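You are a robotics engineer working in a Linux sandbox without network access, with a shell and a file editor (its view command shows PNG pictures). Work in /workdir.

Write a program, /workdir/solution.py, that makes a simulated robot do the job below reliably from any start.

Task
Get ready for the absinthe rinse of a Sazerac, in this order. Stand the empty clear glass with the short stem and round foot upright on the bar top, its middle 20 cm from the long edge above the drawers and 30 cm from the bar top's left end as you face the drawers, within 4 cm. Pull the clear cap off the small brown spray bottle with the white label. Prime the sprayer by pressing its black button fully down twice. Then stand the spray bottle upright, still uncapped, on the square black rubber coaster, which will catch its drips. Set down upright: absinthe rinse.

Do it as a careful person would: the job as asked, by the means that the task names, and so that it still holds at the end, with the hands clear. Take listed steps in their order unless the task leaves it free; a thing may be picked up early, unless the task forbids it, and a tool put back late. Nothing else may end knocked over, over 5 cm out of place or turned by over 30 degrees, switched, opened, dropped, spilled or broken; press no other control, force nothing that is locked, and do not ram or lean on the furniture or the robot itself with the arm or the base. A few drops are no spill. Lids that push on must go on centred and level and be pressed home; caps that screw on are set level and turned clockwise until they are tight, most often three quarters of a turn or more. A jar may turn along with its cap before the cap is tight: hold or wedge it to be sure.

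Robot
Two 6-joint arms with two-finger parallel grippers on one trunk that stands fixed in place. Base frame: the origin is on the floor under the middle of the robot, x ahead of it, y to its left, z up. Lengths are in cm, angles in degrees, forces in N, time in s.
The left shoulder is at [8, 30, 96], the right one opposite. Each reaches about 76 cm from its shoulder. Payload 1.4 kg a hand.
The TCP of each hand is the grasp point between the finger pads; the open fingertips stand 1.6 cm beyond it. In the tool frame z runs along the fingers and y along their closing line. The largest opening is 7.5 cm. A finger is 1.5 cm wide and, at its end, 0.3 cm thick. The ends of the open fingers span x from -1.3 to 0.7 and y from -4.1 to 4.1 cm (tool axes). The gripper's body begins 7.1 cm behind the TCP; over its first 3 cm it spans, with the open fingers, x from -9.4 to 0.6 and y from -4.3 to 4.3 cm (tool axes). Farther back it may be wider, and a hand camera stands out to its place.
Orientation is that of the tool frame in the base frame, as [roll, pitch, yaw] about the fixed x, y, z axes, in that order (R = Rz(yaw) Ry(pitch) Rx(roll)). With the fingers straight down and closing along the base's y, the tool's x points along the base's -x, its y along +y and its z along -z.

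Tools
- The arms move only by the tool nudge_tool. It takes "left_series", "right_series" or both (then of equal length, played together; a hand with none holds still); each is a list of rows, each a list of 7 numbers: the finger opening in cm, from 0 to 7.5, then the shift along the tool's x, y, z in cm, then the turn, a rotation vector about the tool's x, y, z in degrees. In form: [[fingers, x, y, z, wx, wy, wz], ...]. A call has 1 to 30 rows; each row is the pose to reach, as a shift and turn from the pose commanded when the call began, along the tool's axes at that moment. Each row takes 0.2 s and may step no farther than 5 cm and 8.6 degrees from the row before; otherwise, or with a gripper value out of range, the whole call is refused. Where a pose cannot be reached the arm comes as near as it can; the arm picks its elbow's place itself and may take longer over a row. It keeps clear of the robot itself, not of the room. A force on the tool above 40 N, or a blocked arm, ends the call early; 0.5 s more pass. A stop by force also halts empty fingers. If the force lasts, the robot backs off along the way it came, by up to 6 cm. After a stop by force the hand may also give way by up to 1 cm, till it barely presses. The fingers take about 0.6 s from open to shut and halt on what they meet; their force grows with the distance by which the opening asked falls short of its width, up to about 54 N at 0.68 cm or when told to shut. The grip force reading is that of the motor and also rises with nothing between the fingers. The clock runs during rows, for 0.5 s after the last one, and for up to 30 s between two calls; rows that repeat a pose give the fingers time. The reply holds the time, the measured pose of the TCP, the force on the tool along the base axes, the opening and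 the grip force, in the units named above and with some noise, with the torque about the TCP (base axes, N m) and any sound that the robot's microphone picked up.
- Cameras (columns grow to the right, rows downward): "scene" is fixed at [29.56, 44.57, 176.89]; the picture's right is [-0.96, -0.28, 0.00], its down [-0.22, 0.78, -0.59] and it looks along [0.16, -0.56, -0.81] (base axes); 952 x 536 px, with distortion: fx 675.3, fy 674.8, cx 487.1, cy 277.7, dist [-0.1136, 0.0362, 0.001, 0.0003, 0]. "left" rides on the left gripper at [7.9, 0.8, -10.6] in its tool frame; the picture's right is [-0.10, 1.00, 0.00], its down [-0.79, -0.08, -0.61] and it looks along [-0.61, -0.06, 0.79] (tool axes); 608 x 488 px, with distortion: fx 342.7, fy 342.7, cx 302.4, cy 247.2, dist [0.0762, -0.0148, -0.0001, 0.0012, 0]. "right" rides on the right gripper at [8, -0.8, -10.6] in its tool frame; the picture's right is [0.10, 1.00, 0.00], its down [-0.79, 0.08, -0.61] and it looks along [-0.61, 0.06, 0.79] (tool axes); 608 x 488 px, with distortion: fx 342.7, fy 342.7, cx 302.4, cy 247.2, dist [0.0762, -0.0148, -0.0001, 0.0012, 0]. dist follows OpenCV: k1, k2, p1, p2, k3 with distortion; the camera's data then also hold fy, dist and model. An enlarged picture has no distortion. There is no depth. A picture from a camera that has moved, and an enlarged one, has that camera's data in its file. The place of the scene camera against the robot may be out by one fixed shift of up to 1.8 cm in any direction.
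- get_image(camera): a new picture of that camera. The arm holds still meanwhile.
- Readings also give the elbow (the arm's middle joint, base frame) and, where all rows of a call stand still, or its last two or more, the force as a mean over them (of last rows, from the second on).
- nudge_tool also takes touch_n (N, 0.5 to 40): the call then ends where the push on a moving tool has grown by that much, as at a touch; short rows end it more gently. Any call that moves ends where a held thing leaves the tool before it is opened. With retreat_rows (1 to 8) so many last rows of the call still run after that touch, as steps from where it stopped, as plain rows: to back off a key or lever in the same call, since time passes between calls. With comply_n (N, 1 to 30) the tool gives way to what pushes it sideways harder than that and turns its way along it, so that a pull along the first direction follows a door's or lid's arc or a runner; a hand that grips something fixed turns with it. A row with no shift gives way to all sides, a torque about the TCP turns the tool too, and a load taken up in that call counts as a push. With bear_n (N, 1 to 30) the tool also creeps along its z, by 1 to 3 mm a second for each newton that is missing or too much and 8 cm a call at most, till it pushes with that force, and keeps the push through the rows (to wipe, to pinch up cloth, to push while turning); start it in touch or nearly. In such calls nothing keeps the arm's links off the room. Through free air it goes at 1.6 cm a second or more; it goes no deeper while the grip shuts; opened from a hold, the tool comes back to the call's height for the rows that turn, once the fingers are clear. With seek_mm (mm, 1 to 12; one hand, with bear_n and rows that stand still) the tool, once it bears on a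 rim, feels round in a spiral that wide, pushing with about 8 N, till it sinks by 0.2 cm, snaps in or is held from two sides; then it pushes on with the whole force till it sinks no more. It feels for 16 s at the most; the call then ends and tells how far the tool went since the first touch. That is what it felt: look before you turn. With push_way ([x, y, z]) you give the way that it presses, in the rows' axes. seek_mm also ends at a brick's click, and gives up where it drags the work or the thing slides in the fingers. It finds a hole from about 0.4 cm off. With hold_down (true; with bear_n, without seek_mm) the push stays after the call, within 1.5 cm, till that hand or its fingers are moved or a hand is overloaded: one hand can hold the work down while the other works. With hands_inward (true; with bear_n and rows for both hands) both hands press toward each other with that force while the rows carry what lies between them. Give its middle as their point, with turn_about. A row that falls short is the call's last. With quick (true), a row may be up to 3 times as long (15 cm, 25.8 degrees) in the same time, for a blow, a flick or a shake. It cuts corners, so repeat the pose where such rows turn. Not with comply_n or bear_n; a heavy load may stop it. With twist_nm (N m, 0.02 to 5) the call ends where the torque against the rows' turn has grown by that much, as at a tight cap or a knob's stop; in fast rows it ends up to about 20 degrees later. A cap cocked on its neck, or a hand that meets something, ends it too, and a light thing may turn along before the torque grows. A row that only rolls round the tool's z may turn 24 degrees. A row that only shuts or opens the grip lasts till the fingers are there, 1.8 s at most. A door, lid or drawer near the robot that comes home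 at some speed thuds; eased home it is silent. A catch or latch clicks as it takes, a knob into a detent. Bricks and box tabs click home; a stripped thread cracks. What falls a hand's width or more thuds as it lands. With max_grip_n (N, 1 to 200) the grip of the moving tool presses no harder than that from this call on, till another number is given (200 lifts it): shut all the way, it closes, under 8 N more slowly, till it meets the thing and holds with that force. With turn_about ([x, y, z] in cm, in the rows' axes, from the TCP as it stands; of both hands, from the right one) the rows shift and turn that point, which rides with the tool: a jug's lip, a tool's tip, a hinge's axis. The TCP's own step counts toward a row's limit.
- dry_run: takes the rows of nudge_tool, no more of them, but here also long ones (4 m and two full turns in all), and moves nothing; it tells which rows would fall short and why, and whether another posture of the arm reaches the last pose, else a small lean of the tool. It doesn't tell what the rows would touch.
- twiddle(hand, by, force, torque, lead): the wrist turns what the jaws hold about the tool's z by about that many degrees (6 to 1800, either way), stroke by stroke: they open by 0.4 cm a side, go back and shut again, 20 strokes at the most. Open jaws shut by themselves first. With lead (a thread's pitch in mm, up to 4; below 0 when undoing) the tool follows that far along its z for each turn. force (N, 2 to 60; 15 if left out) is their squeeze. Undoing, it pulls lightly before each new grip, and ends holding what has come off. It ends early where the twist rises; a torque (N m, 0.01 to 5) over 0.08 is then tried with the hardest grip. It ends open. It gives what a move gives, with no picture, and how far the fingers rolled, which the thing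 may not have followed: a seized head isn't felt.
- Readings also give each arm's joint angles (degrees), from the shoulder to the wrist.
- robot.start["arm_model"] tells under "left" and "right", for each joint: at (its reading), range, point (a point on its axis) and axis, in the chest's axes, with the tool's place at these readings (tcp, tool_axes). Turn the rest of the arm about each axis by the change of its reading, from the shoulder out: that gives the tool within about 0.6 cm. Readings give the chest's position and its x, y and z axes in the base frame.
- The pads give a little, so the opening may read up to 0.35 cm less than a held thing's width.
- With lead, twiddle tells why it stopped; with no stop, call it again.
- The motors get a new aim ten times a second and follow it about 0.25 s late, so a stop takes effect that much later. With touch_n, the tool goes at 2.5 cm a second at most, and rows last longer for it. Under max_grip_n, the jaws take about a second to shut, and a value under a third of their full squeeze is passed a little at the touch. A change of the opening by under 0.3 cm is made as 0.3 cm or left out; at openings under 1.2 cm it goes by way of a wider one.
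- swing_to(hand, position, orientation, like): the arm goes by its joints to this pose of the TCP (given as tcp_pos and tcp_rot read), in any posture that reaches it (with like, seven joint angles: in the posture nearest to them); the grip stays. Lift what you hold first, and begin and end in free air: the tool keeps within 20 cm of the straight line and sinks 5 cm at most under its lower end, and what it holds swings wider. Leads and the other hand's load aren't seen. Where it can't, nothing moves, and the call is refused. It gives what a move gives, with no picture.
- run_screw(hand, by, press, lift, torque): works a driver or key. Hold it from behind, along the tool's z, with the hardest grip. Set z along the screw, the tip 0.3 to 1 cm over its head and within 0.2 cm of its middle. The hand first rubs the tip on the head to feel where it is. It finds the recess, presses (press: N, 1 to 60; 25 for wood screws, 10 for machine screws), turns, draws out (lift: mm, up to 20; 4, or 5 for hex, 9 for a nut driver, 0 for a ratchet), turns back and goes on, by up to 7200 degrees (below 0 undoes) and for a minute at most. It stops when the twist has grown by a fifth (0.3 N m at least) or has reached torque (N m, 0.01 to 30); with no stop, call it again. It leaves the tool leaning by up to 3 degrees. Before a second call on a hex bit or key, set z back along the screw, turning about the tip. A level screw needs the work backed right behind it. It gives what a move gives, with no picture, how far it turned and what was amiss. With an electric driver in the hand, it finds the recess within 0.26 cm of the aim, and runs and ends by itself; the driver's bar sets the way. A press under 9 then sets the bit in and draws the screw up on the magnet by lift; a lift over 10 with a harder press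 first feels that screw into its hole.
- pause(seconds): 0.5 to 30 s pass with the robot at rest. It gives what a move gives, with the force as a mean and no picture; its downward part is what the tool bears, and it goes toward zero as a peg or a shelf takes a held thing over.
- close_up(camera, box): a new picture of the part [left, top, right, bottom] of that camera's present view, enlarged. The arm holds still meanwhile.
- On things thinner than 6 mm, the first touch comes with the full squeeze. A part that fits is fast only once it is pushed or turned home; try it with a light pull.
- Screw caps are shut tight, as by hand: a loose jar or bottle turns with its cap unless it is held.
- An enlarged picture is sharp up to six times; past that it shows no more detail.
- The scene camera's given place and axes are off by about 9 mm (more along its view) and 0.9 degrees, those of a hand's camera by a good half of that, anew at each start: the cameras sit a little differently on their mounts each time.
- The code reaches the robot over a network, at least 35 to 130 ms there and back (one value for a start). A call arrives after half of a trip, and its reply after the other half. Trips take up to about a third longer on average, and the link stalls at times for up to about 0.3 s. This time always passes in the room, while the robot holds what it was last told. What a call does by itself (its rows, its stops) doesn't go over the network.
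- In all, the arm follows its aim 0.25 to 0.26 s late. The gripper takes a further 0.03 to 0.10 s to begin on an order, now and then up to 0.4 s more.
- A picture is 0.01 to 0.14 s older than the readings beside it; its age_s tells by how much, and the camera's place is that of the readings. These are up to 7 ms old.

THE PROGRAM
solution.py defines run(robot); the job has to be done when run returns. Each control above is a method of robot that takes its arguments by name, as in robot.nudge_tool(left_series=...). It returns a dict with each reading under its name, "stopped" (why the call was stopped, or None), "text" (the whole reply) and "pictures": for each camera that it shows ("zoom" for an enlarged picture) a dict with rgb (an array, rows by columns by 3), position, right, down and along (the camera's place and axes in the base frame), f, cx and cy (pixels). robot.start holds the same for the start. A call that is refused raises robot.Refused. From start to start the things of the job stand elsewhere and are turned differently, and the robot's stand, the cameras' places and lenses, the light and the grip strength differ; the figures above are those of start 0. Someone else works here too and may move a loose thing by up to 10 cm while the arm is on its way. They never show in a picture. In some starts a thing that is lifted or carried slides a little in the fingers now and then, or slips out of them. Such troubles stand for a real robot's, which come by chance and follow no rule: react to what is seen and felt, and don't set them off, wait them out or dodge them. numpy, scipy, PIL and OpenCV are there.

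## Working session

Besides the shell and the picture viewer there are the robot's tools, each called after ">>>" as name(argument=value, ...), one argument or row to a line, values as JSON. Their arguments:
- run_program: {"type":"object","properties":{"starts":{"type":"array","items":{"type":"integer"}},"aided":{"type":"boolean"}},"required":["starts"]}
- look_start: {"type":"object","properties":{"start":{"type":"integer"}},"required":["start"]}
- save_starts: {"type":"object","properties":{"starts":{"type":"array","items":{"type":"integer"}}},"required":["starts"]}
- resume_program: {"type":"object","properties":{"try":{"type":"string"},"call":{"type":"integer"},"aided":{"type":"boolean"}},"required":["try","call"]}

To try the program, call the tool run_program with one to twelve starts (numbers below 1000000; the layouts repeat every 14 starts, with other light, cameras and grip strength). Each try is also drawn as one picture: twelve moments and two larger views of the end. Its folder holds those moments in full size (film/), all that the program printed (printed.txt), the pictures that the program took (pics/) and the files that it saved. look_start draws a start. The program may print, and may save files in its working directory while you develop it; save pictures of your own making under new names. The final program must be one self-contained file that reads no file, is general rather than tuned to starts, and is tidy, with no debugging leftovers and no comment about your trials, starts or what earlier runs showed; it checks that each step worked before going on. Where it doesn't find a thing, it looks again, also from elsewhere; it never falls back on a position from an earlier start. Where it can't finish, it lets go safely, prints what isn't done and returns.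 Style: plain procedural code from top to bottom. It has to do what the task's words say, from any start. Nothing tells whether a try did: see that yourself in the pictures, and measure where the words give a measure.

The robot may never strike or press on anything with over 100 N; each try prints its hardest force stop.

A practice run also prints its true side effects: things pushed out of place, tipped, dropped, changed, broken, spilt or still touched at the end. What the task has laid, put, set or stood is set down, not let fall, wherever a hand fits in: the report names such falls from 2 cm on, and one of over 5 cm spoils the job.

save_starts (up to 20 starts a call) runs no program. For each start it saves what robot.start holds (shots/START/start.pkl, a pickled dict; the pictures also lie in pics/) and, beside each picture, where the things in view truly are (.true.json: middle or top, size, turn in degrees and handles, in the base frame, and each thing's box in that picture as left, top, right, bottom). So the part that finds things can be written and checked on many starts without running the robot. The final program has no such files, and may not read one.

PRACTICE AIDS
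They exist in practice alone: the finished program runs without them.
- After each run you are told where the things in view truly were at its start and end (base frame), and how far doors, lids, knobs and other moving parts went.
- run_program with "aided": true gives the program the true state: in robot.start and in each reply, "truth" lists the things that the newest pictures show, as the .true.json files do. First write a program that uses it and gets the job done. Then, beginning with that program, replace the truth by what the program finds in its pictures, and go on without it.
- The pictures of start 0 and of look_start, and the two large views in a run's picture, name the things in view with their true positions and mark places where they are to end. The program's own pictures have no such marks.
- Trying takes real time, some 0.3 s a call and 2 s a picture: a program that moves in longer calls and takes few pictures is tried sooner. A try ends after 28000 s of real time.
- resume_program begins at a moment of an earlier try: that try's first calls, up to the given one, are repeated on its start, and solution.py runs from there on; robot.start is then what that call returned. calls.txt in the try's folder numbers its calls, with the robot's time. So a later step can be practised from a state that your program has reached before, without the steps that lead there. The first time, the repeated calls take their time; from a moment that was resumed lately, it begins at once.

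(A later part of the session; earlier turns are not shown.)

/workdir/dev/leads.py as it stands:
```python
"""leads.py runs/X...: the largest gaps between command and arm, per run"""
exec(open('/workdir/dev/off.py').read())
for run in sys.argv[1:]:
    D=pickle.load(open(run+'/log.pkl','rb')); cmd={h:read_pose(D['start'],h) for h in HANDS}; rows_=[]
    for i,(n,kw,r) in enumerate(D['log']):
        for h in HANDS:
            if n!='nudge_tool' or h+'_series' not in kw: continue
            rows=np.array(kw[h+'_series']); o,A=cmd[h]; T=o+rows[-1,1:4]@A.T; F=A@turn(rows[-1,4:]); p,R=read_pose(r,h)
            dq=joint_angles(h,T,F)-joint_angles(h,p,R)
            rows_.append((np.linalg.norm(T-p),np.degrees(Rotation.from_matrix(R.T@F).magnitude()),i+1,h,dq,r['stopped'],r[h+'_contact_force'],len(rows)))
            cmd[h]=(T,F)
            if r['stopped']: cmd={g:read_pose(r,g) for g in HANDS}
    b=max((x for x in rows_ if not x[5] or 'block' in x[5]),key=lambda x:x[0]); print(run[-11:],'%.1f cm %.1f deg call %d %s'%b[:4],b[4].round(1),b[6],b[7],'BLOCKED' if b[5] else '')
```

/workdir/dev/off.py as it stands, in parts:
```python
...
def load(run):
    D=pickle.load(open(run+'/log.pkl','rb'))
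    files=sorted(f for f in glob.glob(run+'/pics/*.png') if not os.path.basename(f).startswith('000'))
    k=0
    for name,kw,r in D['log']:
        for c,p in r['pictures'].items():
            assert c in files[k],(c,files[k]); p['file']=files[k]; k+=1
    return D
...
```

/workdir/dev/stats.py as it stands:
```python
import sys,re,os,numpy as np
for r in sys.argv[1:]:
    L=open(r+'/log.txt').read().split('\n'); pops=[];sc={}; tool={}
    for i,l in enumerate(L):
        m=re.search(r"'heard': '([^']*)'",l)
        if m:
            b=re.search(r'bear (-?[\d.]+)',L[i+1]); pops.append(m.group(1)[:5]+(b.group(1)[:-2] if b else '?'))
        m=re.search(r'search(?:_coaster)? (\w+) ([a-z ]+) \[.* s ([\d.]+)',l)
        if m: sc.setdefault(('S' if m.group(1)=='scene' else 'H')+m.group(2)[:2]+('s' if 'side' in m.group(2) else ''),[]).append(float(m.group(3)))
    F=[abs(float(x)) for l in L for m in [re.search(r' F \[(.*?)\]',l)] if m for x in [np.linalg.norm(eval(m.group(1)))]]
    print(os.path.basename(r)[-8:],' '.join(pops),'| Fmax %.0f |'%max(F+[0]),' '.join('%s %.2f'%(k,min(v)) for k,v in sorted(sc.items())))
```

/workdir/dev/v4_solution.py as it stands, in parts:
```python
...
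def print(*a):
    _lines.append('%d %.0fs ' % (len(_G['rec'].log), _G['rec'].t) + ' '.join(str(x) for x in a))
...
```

```bash
cd /workdir && cat src/40_plan.py src/50_look.py
```

```text
# ---------------------------------------------------------------- planning

JOINT_LIMITS = np.array([[-150, -88, ELBOW_KINK + LEAST_BEND, -88, -88, -118], [150, 118, 145, 88, 88, 118]])
PARKED = {hand: np.array([30.0 * OUTWARD[hand], -35, 110, 82, 0, 0]) for hand in HANDS}
OTHER = dict(zip(HANDS, HANDS[::-1]))
SKEWS = np.arange(-70.0, 71.0, 10.0)
OFF_OPPOSITE = np.array([0.0, 20.0, 40.0])
WANTED_STRENGTH = 27.0
CARRY, LEG, HOVER, ARM_PLAY, EXTRA_TRIP = 2.5, 12.0, 0.6, 0.5, 120.0

# A hold: the hand's tilt, the TCP's height over the thing's foot and how far it stays short of its axis, from how
# far back the hand comes in and how wide open, the most it bears down, and what the hold costs in a plan.
GLASS_HOLDS = [dict(tilt=tilt, height=height, short=short, stand_off=7.0, opening=OPEN, load=0.0, cost=cost)
               for tilt, height, short, cost in ((65, 6.1, 0.55, 0), (70, 7.1, 0.7, 25), (75, 8.2, 0.9, 200),
                                                 (80, 9.1, 1.2, 500))]
BODY_HOLD = dict(tilt=67, height=6.3, short=0.4, stand_off=5.5, opening=6.4, load=34.0, cost=0)
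CAP_HOLD = dict(tilt=50, height=11.8, short=0.65, stand_off=4.0, opening=3.0, load=-32.0, cost=0)
CAP_DOWN_HOLD = dict(CAP_HOLD, height=1.75, load=0.0)
BUTTON_HOLD = dict(tilt=78, height=13.9, short=-0.4, stand_off=6.0, opening=0.0, load=36.0, cost=0,
                   at_first=dict(tilt=50, height=11.5))
HOLDS = {'glass': GLASS_HOLDS, 'bottle': [BODY_HOLD]}


def hold_pose(hold, base, yaw, back=0.0, up=0.0):
    """The hand's pose for a hold on a thing that stands at `base`."""
    yaw = np.asarray(yaw, float)
    tcp = base + (hold['height'] + up) * UP - (hold['short'] + back) * heading(yaw)
    return np.concatenate([tcp, np.stack([yaw, np.full(yaw.shape, hold['tilt'])], -1)], -1)


def clear_pose(hold, base, yaw):
    """The pose from which the hand goes in to a hold, with the whole thing in view of its camera."""
    return hold_pose(dict(hold, **hold.get('at_first', {})), base, yaw, hold['stand_off'], HOVER)


def raised(hand, angles, rise=16.0):
    """The arm leaned back from these angles until its wrist has risen by about `rise`."""
    wrist = arm_frames(hand, angles)[2][2]
    lean = np.degrees(rise / np.linalg.norm((wrist - ARM_BASE[hand])[..., :2], axis=-1, keepdims=True))
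    return np.minimum(angles + lean * [0, -1, 0, 1, 0, 0], JOINT_LIMITS[1] - 3)


def gaps(centres, radii, base, name):
    """Distances from balls to a thing that stands at `base`."""
    offsets = centres - base
    beside = np.hypot(offsets[..., 0], offsets[..., 1]) - RADIUS[name]
    return np.hypot(np.maximum(beside, 0), np.maximum(offsets[..., 2] - HEIGHT[name], 0)) - radii


def arm_room(state, hand, angles, opening, things):
    """How clear the arm stays of the things and of the other arm, which is parked."""
    centres, radii = body(state, hand, angles, opening)
    parked = arm_frames(OTHER[hand], PARKED[OTHER[hand]])[0]
    room = np.linalg.norm((centres - parked)[..., :2], axis=-1) - radii - 11
    for name in things.keys() & HEIGHT.keys():
        room = np.minimum(room, gaps(centres, radii, things[name], name) - ARM_PLAY)
    return room.min(-1)


def joint_room(angles):
    """How clear the joints stay of their limits, with 3 degrees counted as 1 cm."""
    return np.minimum(angles - JOINT_LIMITS[0], JOINT_LIMITS[1] - angles).min(-1) / 3


def floor_room(bases, name, things):
    """How clear a thing at each of `bases` stays of the other things."""
    return np.min([np.linalg.norm((bases - place)[..., :2], axis=-1) - RADIUS[name] - RADIUS[other]
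                   for other, place in things.items()] + [np.full(bases.shape[:-1], 99.0)], 0)


def price(room):
    return np.where(room > 0.7, 400 * np.exp(-np.maximum(room, 0)), np.inf)


def without(things, *names):
    return {name: place for name, place in things.items() if name not in names}


def docking(state, hand, hold, bases, yaws, things):
    """What it costs to come down beside each of `bases`, go in at its yaw and bear on the hold."""
    costs = np.full(len(bases), np.inf)
    held, clear = (motor_angles(state, hand, pose(hold, bases, yaws)) for pose in (hold_pose, clear_pose))
    reached = np.minimum(joint_room(held), joint_room(clear)) > 0.7
    held, clear = held[reached], clear[reached]
    stretch = joint_room(np.stack([held, clear, held + hold['load'] * windup(hand, held)])).min(0)
    way = np.concatenate([np.linspace(held, clear, 4), np.linspace(clear, raised(hand, clear), 9)[1:-1]])
    room = np.min([arm_room(state, hand, angles, hold['opening'], things) for angles in way], 0)
    costs[reached] = hold['cost'] + price(stretch) + price(room) + 0.2 * np.abs(held[:, 4])
    return costs


def carrying_room(state, hand, hold, name, bases, yaws, things):
    """How clear the arm and what it carries stay of the other things, over each of `bases`."""
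    angles = motor_angles(state, hand, hold_pose(hold, bases, yaws, up=CARRY / 2))
    return np.minimum(arm_room(state, hand, angles, 2 * RADIUS[name], things),
                      floor_room(bases, name, without(things, 'coaster')))


def bar_spots(state, name):
    """A lattice of places on the front part of the bar top, clear of its borders."""
    margin = RADIUS[name] + 3
    depth, along = np.mgrid[margin:42:2.0, margin:115:2.0].reshape(2, -1, 1)
    return state['corner'] + depth * heading(state['bar_yaw']) - along * heading(state['bar_yaw'] + 90)


def roadmap(state, hand, hold, name, spots, things):
    """For one hand and hold: what it costs to carry the thing from each of the first two spots to all spots and yaws."""
    bases, skews = np.repeat(spots, len(SKEWS), 0), np.tile(SKEWS, len(spots))
    yaws = bearing(bases - ARM_BASE[hand]) + skews
    angles = motor_angles(state, hand, hold_pose(hold, bases, yaws))
    nodes = np.flatnonzero(joint_room(angles) > 0.3)
    toll = (1 + price(carrying_room(state, hand, hold, name, bases[nodes], yaws[nodes], things)) / 15
            + 6 * np.exp(-joint_room(angles[nodes])) + 2 * (floor_room(bases[nodes], name, things) < 0))
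    nodes, toll = nodes[np.isfinite(toll)], toll[np.isfinite(toll)]
    dock = np.full(len(bases), np.inf)
    dock[nodes] = docking(state, hand, hold, bases[nodes], yaws[nodes], things)
    points = np.column_stack([bases[nodes, :2], skews[nodes] / 5])
    a, b = cKDTree(points).query_pairs(3.5, output_type='ndarray').T
    weights = (np.linalg.norm(points[a] - points[b], axis=1) + 0.01) * (toll[a] + toll[b]) / 2
    ends = np.flatnonzero(np.isfinite(dock[:2 * len(SKEWS)]))
    graph = csr_matrix((np.concatenate([weights, weights, dock[ends]]),
                        (np.concatenate([nodes[a], nodes[b], len(bases) + ends // len(SKEWS)]),
                         np.concatenate([nodes[b], nodes[a], ends]))), shape=(len(bases) + 2,) * 2)
    costs, previous = csgraph.dijkstra(graph, indices=[len(bases), len(bases) + 1], return_predecessors=True)
    return {'hand': hand, 'hold': hold, 'bases': bases, 'yaws': yaws, 'dock': dock, 'previous': previous,
            'costs': (costs[:, :-2] + dock).reshape(2, len(spots), len(SKEWS))}


def chart(state, name, target, things):
    """All spots, the first two being the thing's place and `target`; the roadmaps; and the cost from both to each."""
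    spots = bar_spots(state, name)
    spots = np.vstack([state['at'][name], target, spots])
    maps = [roadmap(state, hand, hold, name, spots, things) for hand in HANDS for hold in HOLDS[name]]
    costs = np.min([each['costs'] for each in maps], (0, 3)) + EXTRA_TRIP
    costs[:, 2:] += price(floor_room(spots[2:], name, things))
    costs[0, 0] = costs[1, 1] = 0.0
    return spots, maps, costs


def trip(maps, end, spot):
    """The cheapest way to carry the thing from the first or second spot to another one."""
    best = min(maps, key=lambda each: each['costs'][end, spot].min())
    nodes = [spot * len(SKEWS) + best['costs'][end, spot].argmin()]
    while 0 <= best['previous'][end, nodes[0]] < len(best['bases']):
        nodes.insert(0, best['previous'][end, nodes[0]])
    return {'hand': best['hand'], 'hold': best['hold'], 'bases': best['bases'][nodes], 'yaws': best['yaws'][nodes]}


def trips_to(state, name, target, things):
    """The cost and the trips that take a thing to `target`: one, or two with a change of grip or hand between."""
    _, maps, costs = chart(state, name, target, things)
    spot = 1 + costs[:, 1:].sum(0).argmin()
    if not np.isfinite(costs[:, spot].sum()):
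        return np.inf, []
    return costs[:, spot].sum(), [trip(maps, 0, spot)] + [trip(maps, 1, spot)] * int(spot != 1)


def berth(state, spots, name, carried, trips):
    """How clear a thing at each of the spots would stay of the trips of another."""
    room = np.full(len(spots), 99.0)
    for each in trips:
        for base, yaw in zip(each['bases'], each['yaws']):
            poses = [hold_pose(each['hold'], base, yaw, back) for back in (0, each['hold']['stand_off'])]
            balls = body(state, each['hand'], motor_angles(state, each['hand'], np.array(poses)))
            room = np.min([room, gaps(*balls, spots[:, None, None], name).min((1, 2)),
                           floor_room(spots, name, {carried: base})], 0)
    return room


def weakness(state, hand, hold, bases, yaws):
    """What it costs that the arm cannot press or pull as hard in a hold as a stiff cap or button may need."""
    held = motor_angles(state, hand, hold_pose(hold, bases, yaws))
    return 12 * np.maximum(WANTED_STRENGTH - strength(hand, held), 0) ** 2


def facing(state, holder, bases, yaws, things):
    """The cost and the yaw for the other hand to work on the bottle's top, as nearly opposite the holder as suits."""
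    options = yaws + 180 - OUTWARD[holder] * OFF_OPPOSITE[:, None]
    costs = 2 * OFF_OPPOSITE[:, None] + weakness(state, holder, BODY_HOLD, bases, yaws)
    for hold in (CAP_HOLD, BUTTON_HOLD):
        costs += [docking(state, OTHER[holder], hold, bases, own, things)
                  + weakness(state, OTHER[holder], hold, bases, own) for own in options]
    return costs.min(0), options[costs.argmin(0), np.arange(len(yaws))]


def work_chart(state, things):
    """The bottle's chart, and by hand, spot and yaw the cost of holding it there for the other hand."""
    spots, maps, costs = chart(state, 'bottle', things['coaster'], things)
    work = np.array([each['dock'] for each in maps])
    for each, own in zip(maps, work):
        nodes = np.isfinite(own) & (floor_room(each['bases'], 'bottle', things) > 0)
        own[~nodes] = np.inf
        own[nodes] += facing(state, each['hand'], each['bases'][nodes], each['yaws'][nodes], things)[0]
    return maps, costs, work.reshape(len(maps), len(spots), -1) + np.minimum(costs[1], 1000)[:, None] / 2


def work_plan(state):
    """The hand that is to hold the bottle, its yaw and the other's, and the trip to a fit spot if one is needed first."""
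    things = without(state['at'], 'bottle')
    maps, costs, work = work_chart(state, things)
    totals = work + costs[0, :, None]
    if not np.isfinite(totals.min()):
        raise RuntimeError('there is no place where both hands can work on the bottle')
    which, spot, skew = np.unravel_index(totals.argmin(), totals.shape)
    holder, node = maps[which]['hand'], [spot * len(SKEWS) + skew]
    yaws = maps[which]['yaws'][node]
    other_yaws = facing(state, holder, maps[which]['bases'][node], yaws, things)[1]
    return holder, yaws[0], other_yaws[0], trip(maps, 0, spot) if spot else None


def glass_plan(state):
    """What to carry next, and how, to get the glass to its goal: the bottle, if that is or would get in the way."""
    things = without(state['at'], 'glass')
    cost, trips = trips_to(state, 'glass', state['goal'], things)
    free_cost, free_trips = trips_to(state, 'glass', state['goal'], without(things, 'bottle'))
    _, later, work = work_chart(state, dict(without(things, 'bottle'), glass=state['goal']))
    work = work.min((0, 2))
    spots, maps, first = chart(state, 'bottle', things['coaster'], without(state['at'], 'bottle'))
    aside = (first[0] + price(berth(state, spots, 'bottle', 'glass', free_trips) / 1.5)
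             + np.minimum(work, work.min() + later[1]))[2:]
    if free_cost + aside.min() + EXTRA_TRIP < cost + (later[0] + work).min():
        return 'bottle', trip(maps, 0, 2 + aside.argmin())
    if not trips:
        raise RuntimeError('the glass cannot be carried to its place')
    return 'glass', trips[0]


def cap_place(state, hand, yaw):
    """A free place for the cap on the side of the hand that holds it, and the hand's yaw there."""
    spots = bar_spots(state, 'cap')
    bottle, coaster = state['at']['bottle'], state['at']['coaster']
    things = dict(state['at'], holder=bottle - 12 * heading(true_pose(state, OTHER[hand])[3]))
    spots = spots[(spots - bottle) @ heading(yaw) < -8]
    bases = np.repeat(spots, len(SKEWS), 0)
    yaws = bearing(bases - ARM_BASE[hand]) + np.tile(SKEWS, len(spots))
    lane = np.linalg.norm(bases[:, None] - np.linspace(bottle, coaster, 8), axis=2).min(1)
    costs = (docking(state, hand, CAP_DOWN_HOLD, bases, yaws, things) + price(floor_room(bases, 'cap', things))
             + 300 * np.exp(-lane / 4) + 2 * np.linalg.norm(bases - bottle, axis=1)
             + 100 * np.exp(-(bases - state['corner']) @ heading(state['bar_yaw']) / 4))
    if not np.isfinite(costs.min()):
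        raise RuntimeError('there is no free place for the cap')
    return bases[costs.argmin()], yaws[costs.argmin()]


# ---------------------------------------------------------------- keeping track of things

SURVEY = ((30, 34, 110, 22, 0), (-5, 38, 110, 27, 0), (-42, 41, 110, 30, 0), (-25, 47, 113, 48, -30))
THINGS = ('glass', 'bottle', 'coaster')
SURE = {'glass': 0.4, 'bottle': 0.55, 'coaster': 0.4}
LIKELY = {'glass': 0.28, 'bottle': 0.4, 'coaster': 0.25}
CLOSE = {'glass from the side': 0.38, 'bottle': 0.45, 'sprayer': 0.3}
MOVED = 1.8


def park(state, hand):
    make_sure(state, hand)
    if not np.allclose(state['aim'][hand], PARKED[hand], atol=0.1):
        swing(state, hand, [PARKED[hand]])


def tour(state, hand):
    """Pictures of the bar top from one hand, from several sides."""
    set_grip(state, hand, OPEN)
    views = []
    for pose in SURVEY:
        move(state, hand, [polar_pose(hand, *pose)], 3.5)
        views.append(hand_view(state, hand))
    park(state, hand)
    return views


def survey(state):
    """Calibrates cameras and arms against the bar top, and measures out the glass's place."""
    for hand in HANDS:
        park(state, hand)
    state['scene'] = scene_mosaic(state)
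    views = []
    for hand in HANDS:
        own = tour(state, hand)
        fit_mount(state, hand, own)
        pairs = [match_stone(state['scene'], placed(state, view)) for view in own]
        if all(each is None for each in pairs):
            raise InterruptedError(f'the {hand} hand camera does not recognise the bar top')
        state['matched'] += [dict(view, pairs=each) for view, each in zip(own, pairs) if each is not None]
        views += own
    calibrate(state)
    stone = np.vstack([on_bar(state['scene'], view['pairs'][:, 2:]) for view in state['matched']])
    corner, yaw, seen = find_corner([state['scene']] + [placed(state, view) for view in views], stone)
    if seen < 15:
        raise InterruptedError('the corner of the bar top was not found')
    state['corner'], state['bar_yaw'] = corner, yaw
    state['goal'] = corner + 20 * heading(yaw) - 30 * heading(yaw + 90)


def hidden(state, view, point):
    """Whether an arm stands between the camera and the point."""
    ray = (point - view['place']) / np.linalg.norm(point - view['place'])
    for hand in set(HANDS) - {view.get('hand')}:
        centres, radii = body(state, hand, read_angles(state, hand))
        if (np.linalg.norm(np.cross(centres - view['place'], ray), axis=1) < radii).any():
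            return True
    return False


def find(state, view, name, near=True):
    """Notes where the view shows a thing, near its last place or anywhere within reach; tells whether it does."""
    last = state['at'].get(name)
    middle = state['corner'] + 25 * heading(state['bar_yaw']) - 55 * heading(state['bar_yaw'] + 90)
    centre, halves = (last, (12, 12, 0)) if near else (middle, (22, 52, 0))
    if name == 'coaster':
        place, score = search_coaster(view, centre, halves, state['at'])
    else:
        place, score = search(view, name, centre, halves, state['bar_yaw'])
    stayed = last is not None and np.linalg.norm(place - last) < MOVED
    found = score > (LIKELY if stayed else SURE)[name] and (stayed or not hidden(state, view, place + 3 * UP))
    if found:
        state['at'][name] = place
    return found


def lookout(state, hand, place):
    """A picture of a place from a parked hand that rises to look over."""
    swing_angle = OUTWARD[hand] * bearing(place - ARM_BASE[hand])
    move(state, hand, [polar_pose(hand, swing_angle, 24, 116, 38)], 3.5)
    view = hand_view(state, hand)
    park(state, hand)
    return view


def look(state):
    """With both arms parked, finds the things afresh: from the scene camera, else from the hands."""
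    missing = THINGS
    if state['at']:
        view = scene_view(state, [state['at'][name] for name in THINGS], 12)
        missing = [name for name in missing if not find(state, view, name)]
        for hand in HANDS:
            missing = [name for name in missing if not find(state, lookout(state, hand, state['at'][name]), name)]
    for hand in (None, *HANDS):
        if missing:
            for view in tour(state, hand) if hand else [scene_mosaic(state)]:
                missing = [name for name in missing if not find(state, view, name, near=False)]
    if missing:
        state['at'] = without(state['at'], *missing)
        raise RuntimeError(f'the {missing[0]} is nowhere to be seen as it should stand')


def unmoved(state, names):
    """While an arm is out, looks whether these things still stand where they were, as far as they are in sight."""
    before = dict(state['at'])
    view = scene_view(state, [before[name] for name in names], 12)
    for name in names:
        find(state, view, name)
    return all(np.linalg.norm(state['at'][name] - before[name]) < MOVED for name in names)


def sight(state, hand, shape, expected, halves):
    """Where the foot of a thing close before the hand is, as that hand reckons; None if it is not there."""
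    base, score = search(hand_view(state, hand), shape, expected, halves, true_pose(state, hand)[3])
    return base if score > CLOSE[shape] and np.linalg.norm(base - expected) < 3 else None
```

```bash
cd /workdir && cat src/30_find.py; cat build.sh; cat dev/rec.py; cat dev/odd.sh dev/brief.sh
```

```text
# ---------------------------------------------------------------- finding things

def wall(*profile):
    """Points up both sides of a round thing's outline: radius, height, slope, and 1 or -1 for the side."""
    rows = []
    for (r0, z0), (r1, z1) in zip(profile, profile[1:]):
        count = max(1, round(np.hypot(r1 - r0, z1 - z0) / 0.55))
        rows += [(r0 + share * (r1 - r0), z0 + share * (z1 - z0), (r1 - r0) / (z1 - z0), side)
                 for share in (np.arange(count) + 0.5) / count for side in (1, -1)]
    return rows


def ring(radius, height, half_arc, count):
    """Points on a level circle: radius, height, angle from the viewer's side, and 0."""
    return [(radius, height, half_arc * (2 * (k + 0.5) / count - 1), 0) for k in range(count)]


def flanks(radius, heights):
    return [(radius, height, angle, 0) for height in heights for angle in (-90, 90)]


# A shape: points on its edges, and contrasts as (channel, weight, points with more of it, points with less).
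# A contrast with a weight below zero speaks against the thing: the empty glass holds no drink.
BROWN, LIGHT = 0, 1
SHAPES = {
    'glass': {
        'edges': wall((3.08, 5.2), (3.75, 11.2)) + ring(3.72, 11.48, 180, 32) + ring(3.38, 0.2, 110, 12)
        + ring(2.75, 5.1, 70, 6),
        'contrasts': [(LIGHT, 0.15, flanks(2.4, (6, 7.5, 9, 10.5)), flanks(4.6, (6, 7.5, 9, 10.5))),
                      (BROWN, -0.3, flanks(1.5, (3, 5, 7)), flanks(5.5, (3, 5, 7)))]},
    'glass from the side': {
        'edges': wall((3.3, 0.2), (2.4, 0.8), (1.35, 1.4)) + wall((1.2, 1.7), (1.2, 2.65))
        + wall((1.55, 2.85), (2.35, 3.45), (2.8, 4.2), (3.05, 5.1), (3.75, 11.2)) + ring(3.72, 11.5, 180, 24)
        + ring(3.3, 0.0, 80, 8) + ring(1.2, 2.7, 70, 4),
        'contrasts': [(LIGHT, 0.25, flanks(2.6, (5.7, 5.9)), flanks(2.6, (4.7,)) + flanks(2.0, (3.6,)))]},
    'bottle': {
        'edges': wall((1.92, 0.5), (1.93, 6.9), (1.72, 7.4), (1.15, 8.0)) + wall((1.14, 8.5), (1.14, 9.95))
        + ring(1.96, 3.15, 80, 8) + ring(1.96, 5.38, 80, 8) + ring(1.12, 8.4, 70, 5) + ring(1.08, 10.05, 70, 5)
        + ring(1.82, 0.02, 60, 4),
        'contrasts': [(BROWN, 0.15, flanks(1.1, (1.2, 2.2, 6.3, 7.0)), flanks(2.8, (1.2, 2.2, 6.3, 7.0))),
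                      (BROWN, 0.1, ring(1.9, 7.0, 50, 3), ring(1.1, 9.2, 50, 3)),
                      (LIGHT, 0.3, ring(2.0, 3.6, 85, 6) + ring(2.0, 4.95, 85, 6),
                       ring(1.9, 2.5, 85, 6) + ring(1.9, 6.0, 85, 6))]},
    'sprayer': {
        'edges': wall((1.9, 6.3), (1.9, 6.9), (1.7, 7.4), (1.15, 8.0)) + wall((1.14, 8.5), (1.14, 9.95))
        + wall((0.74, 10.15), (0.74, 10.45)) + wall((0.66, 10.95), (0.66, 11.35), (0.66, 11.75))
        + ring(1.12, 8.4, 70, 5) + ring(1.08, 10.05, 70, 5) + ring(0.62, 11.8, 70, 4) + ring(0.66, 10.85, 60, 3),
        'contrasts': [(BROWN, 0.25, flanks(1.3, (6.3, 7.0)), flanks(2.4, (6.3, 7.0))),
                      (BROWN, 0.1, ring(1.9, 7.0, 50, 3), ring(1.1, 9.2, 50, 3))]}}


def outline(view, rows, bases):
    """Points and tangents of a round thing as the view would see it, standing at each of `bases`."""
    radius, height, slope, side = np.array(rows).T
    to_camera = (view['place'] - bases)[:, None]
    grazing = (radius - slope * (height - to_camera[..., 2])) / np.hypot(to_camera[..., 0], to_camera[..., 1])
    angle = np.where(side == 0, slope, side * np.degrees(np.arccos(np.clip(grazing, -1, 1))))
    out = heading(bearing(to_camera) + angle)
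    tangents = np.where((side == 0)[:, None], out[..., [1, 0, 2]] * [-1, 1, 0], slope[:, None] * out + UP)
    return bases[:, None] + radius[:, None] * out + height[:, None] * UP, tangents


def fields(view, blur_cm, near):
    """Edge and colour fields of a view, smoothed over about `blur_cm` for things at `near`."""
    sigma = np.clip(blur_cm * view['lens'][0, 0] / np.linalg.norm(near - view['place']), 0.7, 5.0)
    level = np.log(blur(view['rgb'].astype(np.float32), sigma + 0.5) + 10)
    return edge_field(view['rgb'], sigma), np.stack([level[..., 0] - level[..., 2], level.mean(2)], 2)


def likeness(view, field, name, bases):
    """How well the picture fits the thing standing at each of `bases`."""
    edges, colours = field
    score = edge_support(view, edges, *outline(view, SHAPES[name]['edges'], bases)).mean(1)
    for channel, weight, *probes in SHAPES[name]['contrasts']:
        more, less = (sample(colours, project(view, outline(view, rows, bases)[0]), np.nan)[..., channel]
                      for rows in probes)
        contrast = np.clip(np.nan_to_num(more - less) / 0.3, -1, 1).mean(1)
        score += weight * (contrast if weight > 0 else np.maximum(contrast, 0))
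    return score


def search(view, name, centre, halves, yaw=0.0):
    """The best place for a round thing within `halves` (along `yaw`, across, up) of `centre`, and how well it fits.

    The likeliest places are refined from coarse to fine; of two that fit alike, the one nearer `centre` wins."""
    axes, shifts, spans = turn(yaw * UP), np.zeros((1, 3)), halves
    for step, blur_cm, keep in ((0.36, 0.22, 60), (0.12, 0.08, 15), (0.03, 0.04, 1)):
        field = fields(view, blur_cm, centre + axes @ shifts[0])
        shifts = np.unique((shifts[:, None] + grid(np.zeros(3), spans, [step] * 3)).reshape(-1, 3).round(2), axis=0)
        scores = likeness(view, field, name, centre + shifts @ axes.T)
        best = np.argsort(0.05 * ((shifts / np.maximum(halves, 0.1)) ** 2).sum(1) - scores)[:keep]
        shifts, spans = shifts[best], np.minimum(halves, 0.75 * step)
    return centre + axes @ shifts[0], scores[best[0]]


def search_coaster(view, centre, halves, things):
    """Finds the coaster by its thin light ring on an otherwise plain face, where `things` do not hide it."""
    spans = [middle + np.arange(-half - 4.5, half + 4.5, 0.1) for middle, half in zip(centre[:2], halves)]
    points = np.stack(np.meshgrid(*spans, [BAR_Z + COASTER_HEIGHT], indexing='ij'), -1)[:, :, 0]
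    grey = sample(blur(log_grey(view['rgb']), 0.6), project(view, points), np.nan)
    detail = np.nan_to_num(np.clip(blur(grey, 1.0) - blur(grey, 3.0), -0.04, 0.04))
    rays = (view['place'] - points) / (view['place'][2] - BAR_Z)
    for name in things.keys() & HEIGHT.keys():
        for height in np.arange(0, HEIGHT[name], 2.0):
            detail[np.linalg.norm((points + height * rays - things[name])[..., :2], axis=2) < RADIUS[name] + 0.5] = 0
    radius = np.hypot(*np.mgrid[-43:44, -43:44]).astype(np.float32) / 10
    disc, line = (radius < 4.2).astype(np.float32), np.exp(-((radius - 3.7) / 0.12) ** 2)
    line = (line - blur(line, 3.0)) * disc
    energy = cv2.filter2D(detail * detail, -1, disc) + 0.003 ** 2 * disc.sum()
    scores = (cv2.filter2D(detail, -1, line / np.linalg.norm(line)) / np.sqrt(energy))[45:-45, 45:-45]
    best = np.unravel_index(scores.argmax(), scores.shape)
    return points[45:-45, 45:-45][best] - COASTER_HEIGHT * UP, scores.max()


def off_stone(view, stone):
    """For each pixel, from 0 to 1, how much browner or lighter it is than the stone at the points `stone`."""
    colours = fields(view, 0.0, stone[0])[1]
    samples = sample(colours, project(view, stone), np.nan)
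    usual = np.nanmedian(samples if np.isfinite(samples).any() else colours.reshape(-1, 2), 0)
    return np.clip(((colours - usual) / [0.3, 1.0]).max(2) * 2 - 1, 0, 1)


def border_support(views, starts, along, outward, length):
    """How well the slab's border, as a line from each of `starts`, parts stone from other things."""
    total = np.zeros(len(starts))
    for view in views:
        side_seen = ((view['place'] - starts) * outward).sum(1) > 0
        line = (starts - SLAB * side_seen[:, None] * UP)[:, None] + np.arange(1, length, 1.5)[:, None] * along[:, None]
        for gap in (0.25, 1.0):
            outside, inside = (sample(view['off stone'], project(view, line + way * outward[:, None]), np.nan)
                               for way in (gap, -gap))
            total += np.nansum(outside * (1 - inside) - inside * (1 - outside), 1) / 2
    return 1.5 * total


def find_corner(views, stone):
    """The bar top's front left corner, the yaw of its left end, and how many cm of each border were seen."""
    views = [dict(view, **{'off stone': off_stone(view, stone)}) for view in views]
    depth, yaw = grid((42, 0), (22, 9), (0.2, 0.3)).T
    starts = depth[:, None] * heading(yaw) + 50 * heading(yaw + 90) + BAR_Z * UP
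    front = border_support(views, starts, heading(yaw - 90), -heading(yaw), 100)
    start, yaw = starts[front.argmax()], yaw[front.argmax()]
    starts = start + np.arange(-45, 50, 0.2)[:, None] * heading(yaw + 90)
    yaws = np.full(len(starts), yaw)
    end = border_support(views, starts, heading(yaws), heading(yaws + 90), 45)
    return starts[end.argmax()], yaw, min(front.max(), end.max())
#!/bin/bash
# usage: build.sh [final]   (dev build has the recorder appended)
if [ "$1" = final ]; then cat src/*.py > solution.py; else cat src/*.py "$@" dev/rec.py > solution.py; fi
python -c "import runpy;runpy.run_path(\"solution.py\")"


# ---- development recorder
import pickle as _pk, time as _tm, traceback as _tb, builtins as _bi
class _Rec:
    def __init__(s, robot):
        s._r = robot; s.start = robot.start; s.Refused = robot.Refused; s.log = []; s.t = 0; s.pics = 0
    def __getattr__(s, name):
        def call(**kw):
            r = getattr(s._r, name)(**kw); s.t = r.get('time_s', s.t)
            q = {k: v for k, v in r.items() if k not in ('pictures', 'text')}
            q['pictures'] = {c: dict({k: v for k, v in p.items() if k != 'rgb'}) for c, p in r['pictures'].items()}
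            s.log.append((name, kw, q))
            odd = {k: v for k, v in r.items() if 'out of reach' in k or k == 'heard' or k == 'stopped' and v}
            if odd: print('   !!', odd, '')
            return r
        return call
_run = run
_lines, _G = [], {'searches': []}
def print(*a):
    _lines.append('%d %.0fs ' % (len(_G['rec'].log), _G['rec'].t) + ' '.join(str(x) for x in a))
def _wrap(name, before=None, after=None):
    f = globals()[name]
    def g(*a, **k):
        if before: print(name, before(*a, **k))
        r = f(*a, **k)
        if after:
            t = after(r, *a, **k)
            if t is not None: print('  ' + name, t)
        return r
    globals()[name] = g
def _arm(S, h):
    r = S['reply']; return '%s err %s at %s F %s w %s' % (h[0], read_pose(r, h)[0] - arm_frames(h, S['aim'][h])[0], true_pose(S, h).round(1), r[h + '_contact_force'], r[h + '_grip_width'])
def _searched(r, v, name, c, hv):
    _G['searches'].append((len(_G['rec'].log), name, np.array(c), hv, r, {k: x for k, x in v.items() if k != 'rgb' and k != 'pairs'}))
    return '%s %s %s d %s s %.2f' % (v.get('hand', 'scene'), name, r[0].round(1), r[0] - np.array(c), r[1]) + (' tool %s' % ((r[0] - v['tcp']) @ v['tool']) if hv[2] else '')
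_wrap('new_state', after=lambda r, *a: _G.update(S=r))
_wrap('calibrate', after=lambda r, S: '%d %.2f %s' % (len(S['matched']), r, S['scene_error']))
_wrap('find_corner', after=lambda r, *a: r)
_wrap('search', after=lambda r, v, name, c, hv, *a: _searched(r, v, name, c, hv))
_wrap('search_coaster', after=lambda r, v, c, hv, th: _searched(r, v, 'coaster', c, hv))
_wrap('carry', before=lambda S, n, t: '%s %s t%d %s y%d -> %s y%d' % (n, t['hand'], t['hold']['tilt'], t['bases'][0, :2], t['yaws'][0], t['bases'][-1, :2], t['yaws'][-1]))
_wrap('come_down', before=lambda S, h, n, hold, y: '%s %s t%d y%d' % (h, n, hold['tilt'], y))
_wrap('come_opposite', before=lambda S, h, hold, y: '%s t%d y%d' % (h, hold['tilt'], y))
_wrap('go_in', after=lambda r, S, h, *a: _arm(S, h))
_wrap('set_grip', after=lambda r, S, h, o, *a: '%s %s' % (o, _arm(S, h)) if S.get('low', {}).get(h) else None)
_wrap('bear', after=lambda r, S, h, f, *a: '%.1f %s' % (f, _arm(S, h)))
_wrap('move', after=lambda r, S, h, *a: _arm(S, h) if S.get('low', {}).get(h) else None)
_wrap('foot_height', after=lambda r, *a: '%.2f' % r)
def _near(S, h, q, *a):
    low = S['low'][h] or {}; c, rad = body(S, h, np.array(q), max(S['grip'][h], 0.1))
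    for n in S['at'].keys() & HEIGHT.keys():
        if n == low.get('carries'): continue
        g = gaps(c, rad, S['at'][n], n)[:, 10 if low and n == _G.get(h) else 0:]
        if g.min() < 1.0 and not (n == _G.get(h) and g.min() > 0.1) and n != 'cap': print('   near', h, n, '%.1f' % g.min(), 'ball', g.min(0).argmin())
_send = send
def send(S, h, q, *a):
    _near(S, h, q); _send(S, h, q, *a)
_wrap('come_down', before=lambda S, h, n, *a: _G.update({h: n}) or '')
_wrap('come_opposite', before=lambda S, h, *a: _G.update({h: 'bottle'}) or '')
_wrap('look', before=lambda S, *a: '')
def run(robot):
    rec = _G['rec'] = _Rec(robot); t0 = _tm.process_time()
    np.set_printoptions(suppress=True, precision=2, linewidth=200)
    try:
        _run(rec)
    except Exception:
        _lines.append(_tb.format_exc()); pass
    _pk.dump(dict(start={k: v for k, v in robot.start.items()}, log=rec.log, searches=_G['searches']), open('log.pkl', 'wb'))
    _pk.dump({k: v for k, v in _G['S'].items() if k not in ('robot', 'scene', 'matched', 'reply')}, open('state.pkl', 'wb'))
    open('log.txt', 'w').write('\n'.join(_lines) + '\ncpu %.0f\n' % (_tm.process_time() - t0))
    _bi.print(_lines[-1][-150:])
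#!/bin/bash
# odd.sh RUN... : only carries and troubles
for r in "$@"; do echo "== $(basename $r)"; grep -v "s   [a-z]\|come_down\|come_opp\| look $\|'heard'" /workdir/runs/$(basename $r)/log.txt | cut -c1-${W:-150}; done
#!/bin/bash
# brief.sh RUN... : the key lines of each log
for r in "$@"; do echo "== $r"; grep -v "  move \|  bear \|search scene\|search_coaster\|set_grip\|  go_in\|find_corner\| look $" /workdir/runs/$r/log.txt | sed 's/ from the side//; s/search //' | cut -c1-${W:-130}; done
```

```bash
cd /workdir && ./build.sh
```

```text
(no output)
```

>>> run_program(
  starts=[77,87,88],
)

```text
start 77: the program ran to its end; ended at 396 s after 252 calls; force stops 0; side effects: none; picture: runs/019_start77/film.png
truly, at the start (base frame, cm): footed glass middle [66.5, -11.0, 98.8], turned 172.0 degrees; bar top top [74.8, -15.0, 93.0], turned -90.0 degrees; absinthe atomiser middle [53.3, -1.0, 98.2], turned 172.0 degrees; atomiser button middle [53.3, -1.0, 104.3], slid to -0.0 (shut 0.0, open 0.4); rubber coaster middle [49.7, -15.9, 93.2], turned -117.0 degrees; atomiser cap middle [53.3, -1.0, 104.1], turned 172.0 degrees; top left bar cupboard drawer middle [62.1, 15.0, 77.7], slid to 0.0 (shut 0.0, open 45.5)
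truly, at the end (base frame, cm): footed glass middle [56.9, 16.0, 98.8], turned 152.0 degrees; bar top top [74.8, -15.0, 93.0], turned -90.0 degrees; absinthe atomiser middle [49.4, -15.2, 98.7], turned 158.0 degrees; atomiser button middle [49.4, -15.2, 104.7], slid to -0.0 (shut 0.0, open 0.4); rubber coaster middle [49.7, -15.9, 93.2], turned -117.0 degrees
truly, parts that move: atomiser button slides from 0 (shut) to 4 (open) mm: -0 at the start, -0 to 4 on the way, -0 at the end; top left bar cupboard drawer slides from 0 (shut) to 455 (open) mm: 0 at the start, 0 to 0 on the way, 0 at the end; right bar cupboard drawer slides from 0 (shut) to 455 (open) mm: 0 at the start, 0 to 0 on the way, 0 at the end
252 395s Done.

start 87: the program ran to its end; ended at 377 s after 249 calls; force stops 0; side effects: none; picture: runs/019_start87/film.png
truly, at the start (base frame, cm): footed glass middle [57.7, -43.2, 98.8], turned 69.0 degrees; bar top top [74.8, -35.0, 93.0], turned -90.0 degrees; absinthe atomiser middle [52.7, -10.9, 98.2], turned 115.0 degrees; atomiser button middle [52.7, -10.9, 104.3], slid to -0.0 (shut 0.0, open 0.4); rubber coaster middle [56.3, -30.5, 93.2], turned 21.0 degrees; atomiser cap middle [52.7, -10.9, 104.1], turned 115.0 degrees
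truly, at the end (base frame, cm): footed glass middle [58.2, -3.7, 98.8], turned 117.0 degrees; bar top top [74.8, -35.0, 93.0], turned -90.0 degrees; absinthe atomiser middle [56.5, -30.5, 98.7], turned 92.0 degrees; atomiser button middle [56.5, -30.5, 104.7], slid to -0.0 (shut 0.0, open 0.4); rubber coaster middle [56.3, -30.5, 93.2], turned 21.0 degrees; atomiser cap middle [49.7, 22.6, 94.1], turned -167.0 degrees
truly, parts that move: atomiser button slides from 0 (shut) to 4 (open) mm: -0 at the start, -0 to 4 on the way, -0 at the end; top left bar cupboard drawer slides from 0 (shut) to 455 (open) mm: 0 at the start, 0 to 0 on the way, 0 at the end; second left bar cupboard drawer slides from 0 (shut) to 455 (open) mm: 0 at the start, 0 to 0 on the way, 0 at the end; gift box lid turns from 0 (shut) to 170 (open) degrees: -0 at the start, -0 to -0 on the way, -0 at the end
249 377s Done.

start 88: the program ran to its end; ended at 434 s after 290 calls; force stops 0; side effects: none; picture: runs/019_start88/film.png
truly, at the start (base frame, cm): footed glass middle [50.8, -25.9, 98.8], turned -56.0 degrees; bar top top [69.8, -20.0, 93.0], turned -90.0 degrees; absinthe atomiser middle [67.1, -13.0, 98.2], turned -10.0 degrees; atomiser button middle [67.1, -13.0, 104.3], slid to -0.0 (shut 0.0, open 0.4); rubber coaster middle [38.9, -11.7, 93.2], turned -22.0 degrees; top left bar cupboard drawer middle [57.1, 10.0, 77.7], slid to 0.0 (shut 0.0, open 45.5); right bar cupboard drawer middle [57.1, -50.0, 77.7], slid to 0.0 (shut 0.0, open 45.5)
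truly, at the end (base frame, cm): footed glass middle [52.6, 11.2, 98.8], turned -51.0 degrees; bar top top [69.8, -20.0, 93.0], turned -90.0 degrees; absinthe atomiser middle [38.8, -11.0, 98.7], turned -44.0 degrees; atomiser button middle [38.8, -11.0, 104.7], slid to -0.0 (shut 0.0, open 0.4); rubber coaster middle [38.9, -11.7, 93.2], turned -22.0 degrees; atomiser cap middle [44.2, 19.9, 94.1], turned 59.0 degrees
truly, parts that move: atomiser button slides from 0 (shut) to 4 (open) mm: -0 at the start, -0 to 4 on the way, -0 at the end; top left bar cupboard drawer slides from 0 (shut) to 455 (open) mm: 0 at the start, 0 to 0 on the way, 0 at the end; right bar cupboard drawer slides from 0 (shut) to 455 (open) mm: 0 at the start, 0 to 0 on the way, 0 at the end; second left bar cupboard drawer slides from 0 (shut) to 455 (open) mm: 0 at the start, 0 to 0 on the way, 0 at the end
290 434s Done.
```

```bash
cd /workdir && for r in runs/019_*; do echo == $r; grep -E "anew|Giving|Not done|near |out of reach|Traceback" $r/log.txt; done; python dev/leads.py runs/019_* 2>&1 | tail -8; python dev/stats.py runs/019_* 2>&1 | tail -20; python - <<'E'
import pickle,numpy as np
np.set_printoptions(suppress=True,precision=2,linewidth=200)
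L=pickle.load(open('/workdir/runs/019_start77/log.pkl','rb'))
s=L['start']
print({k:s[k] for k in s if 'tcp' in k or 'joint' in k})
for n,kw,q in L['log'][:5]:
    print(n,{k:(v if k not in('left_series','right_series') else v[-1]) for k,v in kw.items()})
    print('   ',{k:q[k] for k in q if 'tcp' in k or k=='time_s' or 'joint' in k})
E
```

```text
== runs/019_start77
40 61s Beginning the step anew: the right hand does not see the glass from the side where it should be.
== runs/019_start87
76 113s Beginning the step anew: the right hand does not see the glass from the side where it should be.
== runs/019_start88
140 200s Beginning the step anew: the cap is not between the fingers.
019_start77 12.3 cm 27.7 deg call 204 right [-0.   6.5  5.6 13.8 -8.8  0.6] [-2.3, 2.1, 19.0] 7 
019_start87 12.0 cm 28.2 deg call 186 left [-0.2  5.2  6.  16.3  6.8  0. ] [2.0, -0.8, 20.0] 7 
019_start88 11.5 cm 27.7 deg call 240 left [-0.2  5.2  5.6 15.7  7.5 -0.2] [1.1, -1.9, 19.3] 7 
_start77 pop11 click14 click16 | Fmax 21 | Hbo 0.76 Hgls 0.48 Hsp 0.57 Sbo 0.70 Sco 0.21 Sgl 0.39
_start87 pop-10 click16 click14 | Fmax 20 | Hbo 0.62 Hgls 0.37 Hsp 0.67 Sbo 0.21 Sco 0.15 Sgl 0.30
_start88 pop15 click16 click16 | Fmax 20 | Hbo 0.73 Hgls 0.53 Hsp 0.62 Sbo 0.76 Sco 0.16 Sgl 0.48
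{'left_tcp_pos': [30.59, 30.09, 103.27], 'left_tcp_rot': [179.6, 0.1, 179.6], 'left_joint angles': [0.1, 4.9, 0.0, 87.5, 87.6, 90.4, -0.3], 'right_tcp_pos': [23.77, -46.18, 103.42], 'right_tcp_rot': [180.0, 0.3, 179.8], 'right_joint angles': [-36.2, 1.4, 0.0, 90.8, 87.6, 89.8, -36.0]}
swing_to {'hand': 'left', 'position': [30.59, 30.09, 103.27], 'like': [0.1, 4.9, 0.0, 87.5, 87.6, 90.4, -0.3], 'orientation': [179.6, 0.09999999999999377, 179.6]}
    {'time_s': 0.8, 'left_tcp_pos': [30.59, 30.08, 103.27], 'left_tcp_rot': [179.6, 0.1, 179.6], 'left_joint angles': [0.1, 4.9, 0.0, 87.5, 87.6, 90.4, -0.3], 'right_tcp_pos': [23.77, -46.18, 103.42], 'right_tcp_rot': [180.0, 0.3, 179.8], 'right_joint angles': [-36.2, 1.4, 0.0, 90.8, 87.6, 89.8, -36.0]}
nudge_tool {'left_series': [7.5, 12.2011, 6.942, -2.5848, -5.5538, -22.779, -30.3742]}
    {'time_s': 3.1, 'left_tcp_pos': [18.36, 37.08, 105.98], 'left_tcp_rot': [-179.9, 23.1, -149.7], 'left_joint angles': [-29.8, -35.2, 0.0, 109.9, 82.2, 90.1, 0.4], 'right_tcp_pos': [23.77, -46.18, 103.42], 'right_tcp_rot': [180.0, 0.3, 179.8], 'right_joint angles': [-36.2, 1.4, 0.0, 90.8, 87.6, 89.8, -36.0], "left joints allow a turn about the tool's z of": [120.0, -120.0]}
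swing_to {'hand': 'right', 'position': [23.77, -46.18, 103.42], 'like': [-36.2, 1.4, 0.0, 90.8, 87.6, 89.8, -36.0], 'orientation': [180.0, 0.30000000000000676, 179.8]}
    {'time_s': 3.9, 'left_tcp_pos': [18.29, 37.05, 105.93], 'left_tcp_rot': [-179.8, 23.2, -149.6], 'left_joint angles': [-30.0, -35.4, 0.0, 110.1, 82.1, 90.0, 0.4], 'right_tcp_pos': [23.77, -46.18, 103.42], 'right_tcp_rot': [180.0, 0.3, 179.8], 'right_joint angles': [-36.2, 1.4, 0.0, 90.8, 87.6, 89.8, -36.0]}
nudge_tool {'right_series': [7.5, 5.4053, 8.9762, -2.4901, 6.3837, -22.571, 29.5172]}
    {'time_s': 6.1, 'left_tcp_pos': [18.29, 37.05, 105.92], 'left_tcp_rot': [-179.8, 23.2, -149.6], 'left_joint angles': [-30.0, -35.4, 0.0, 110.1, 82.1, 90.0, 0.4], 'right_tcp_pos': [18.31, -37.15, 105.92], 'right_tcp_rot': [-179.9, 23.3, 150.0], 'right_joint angles': [-30.0, -35.4, 0.0, 110.2, 81.9, 90.1, 0.0], "right joints allow a turn about the tool's z of": [120.0, -120.0]}
close_up {'camera': 'scene', 'box': [0, 0, 499, 281]}
    {}
```

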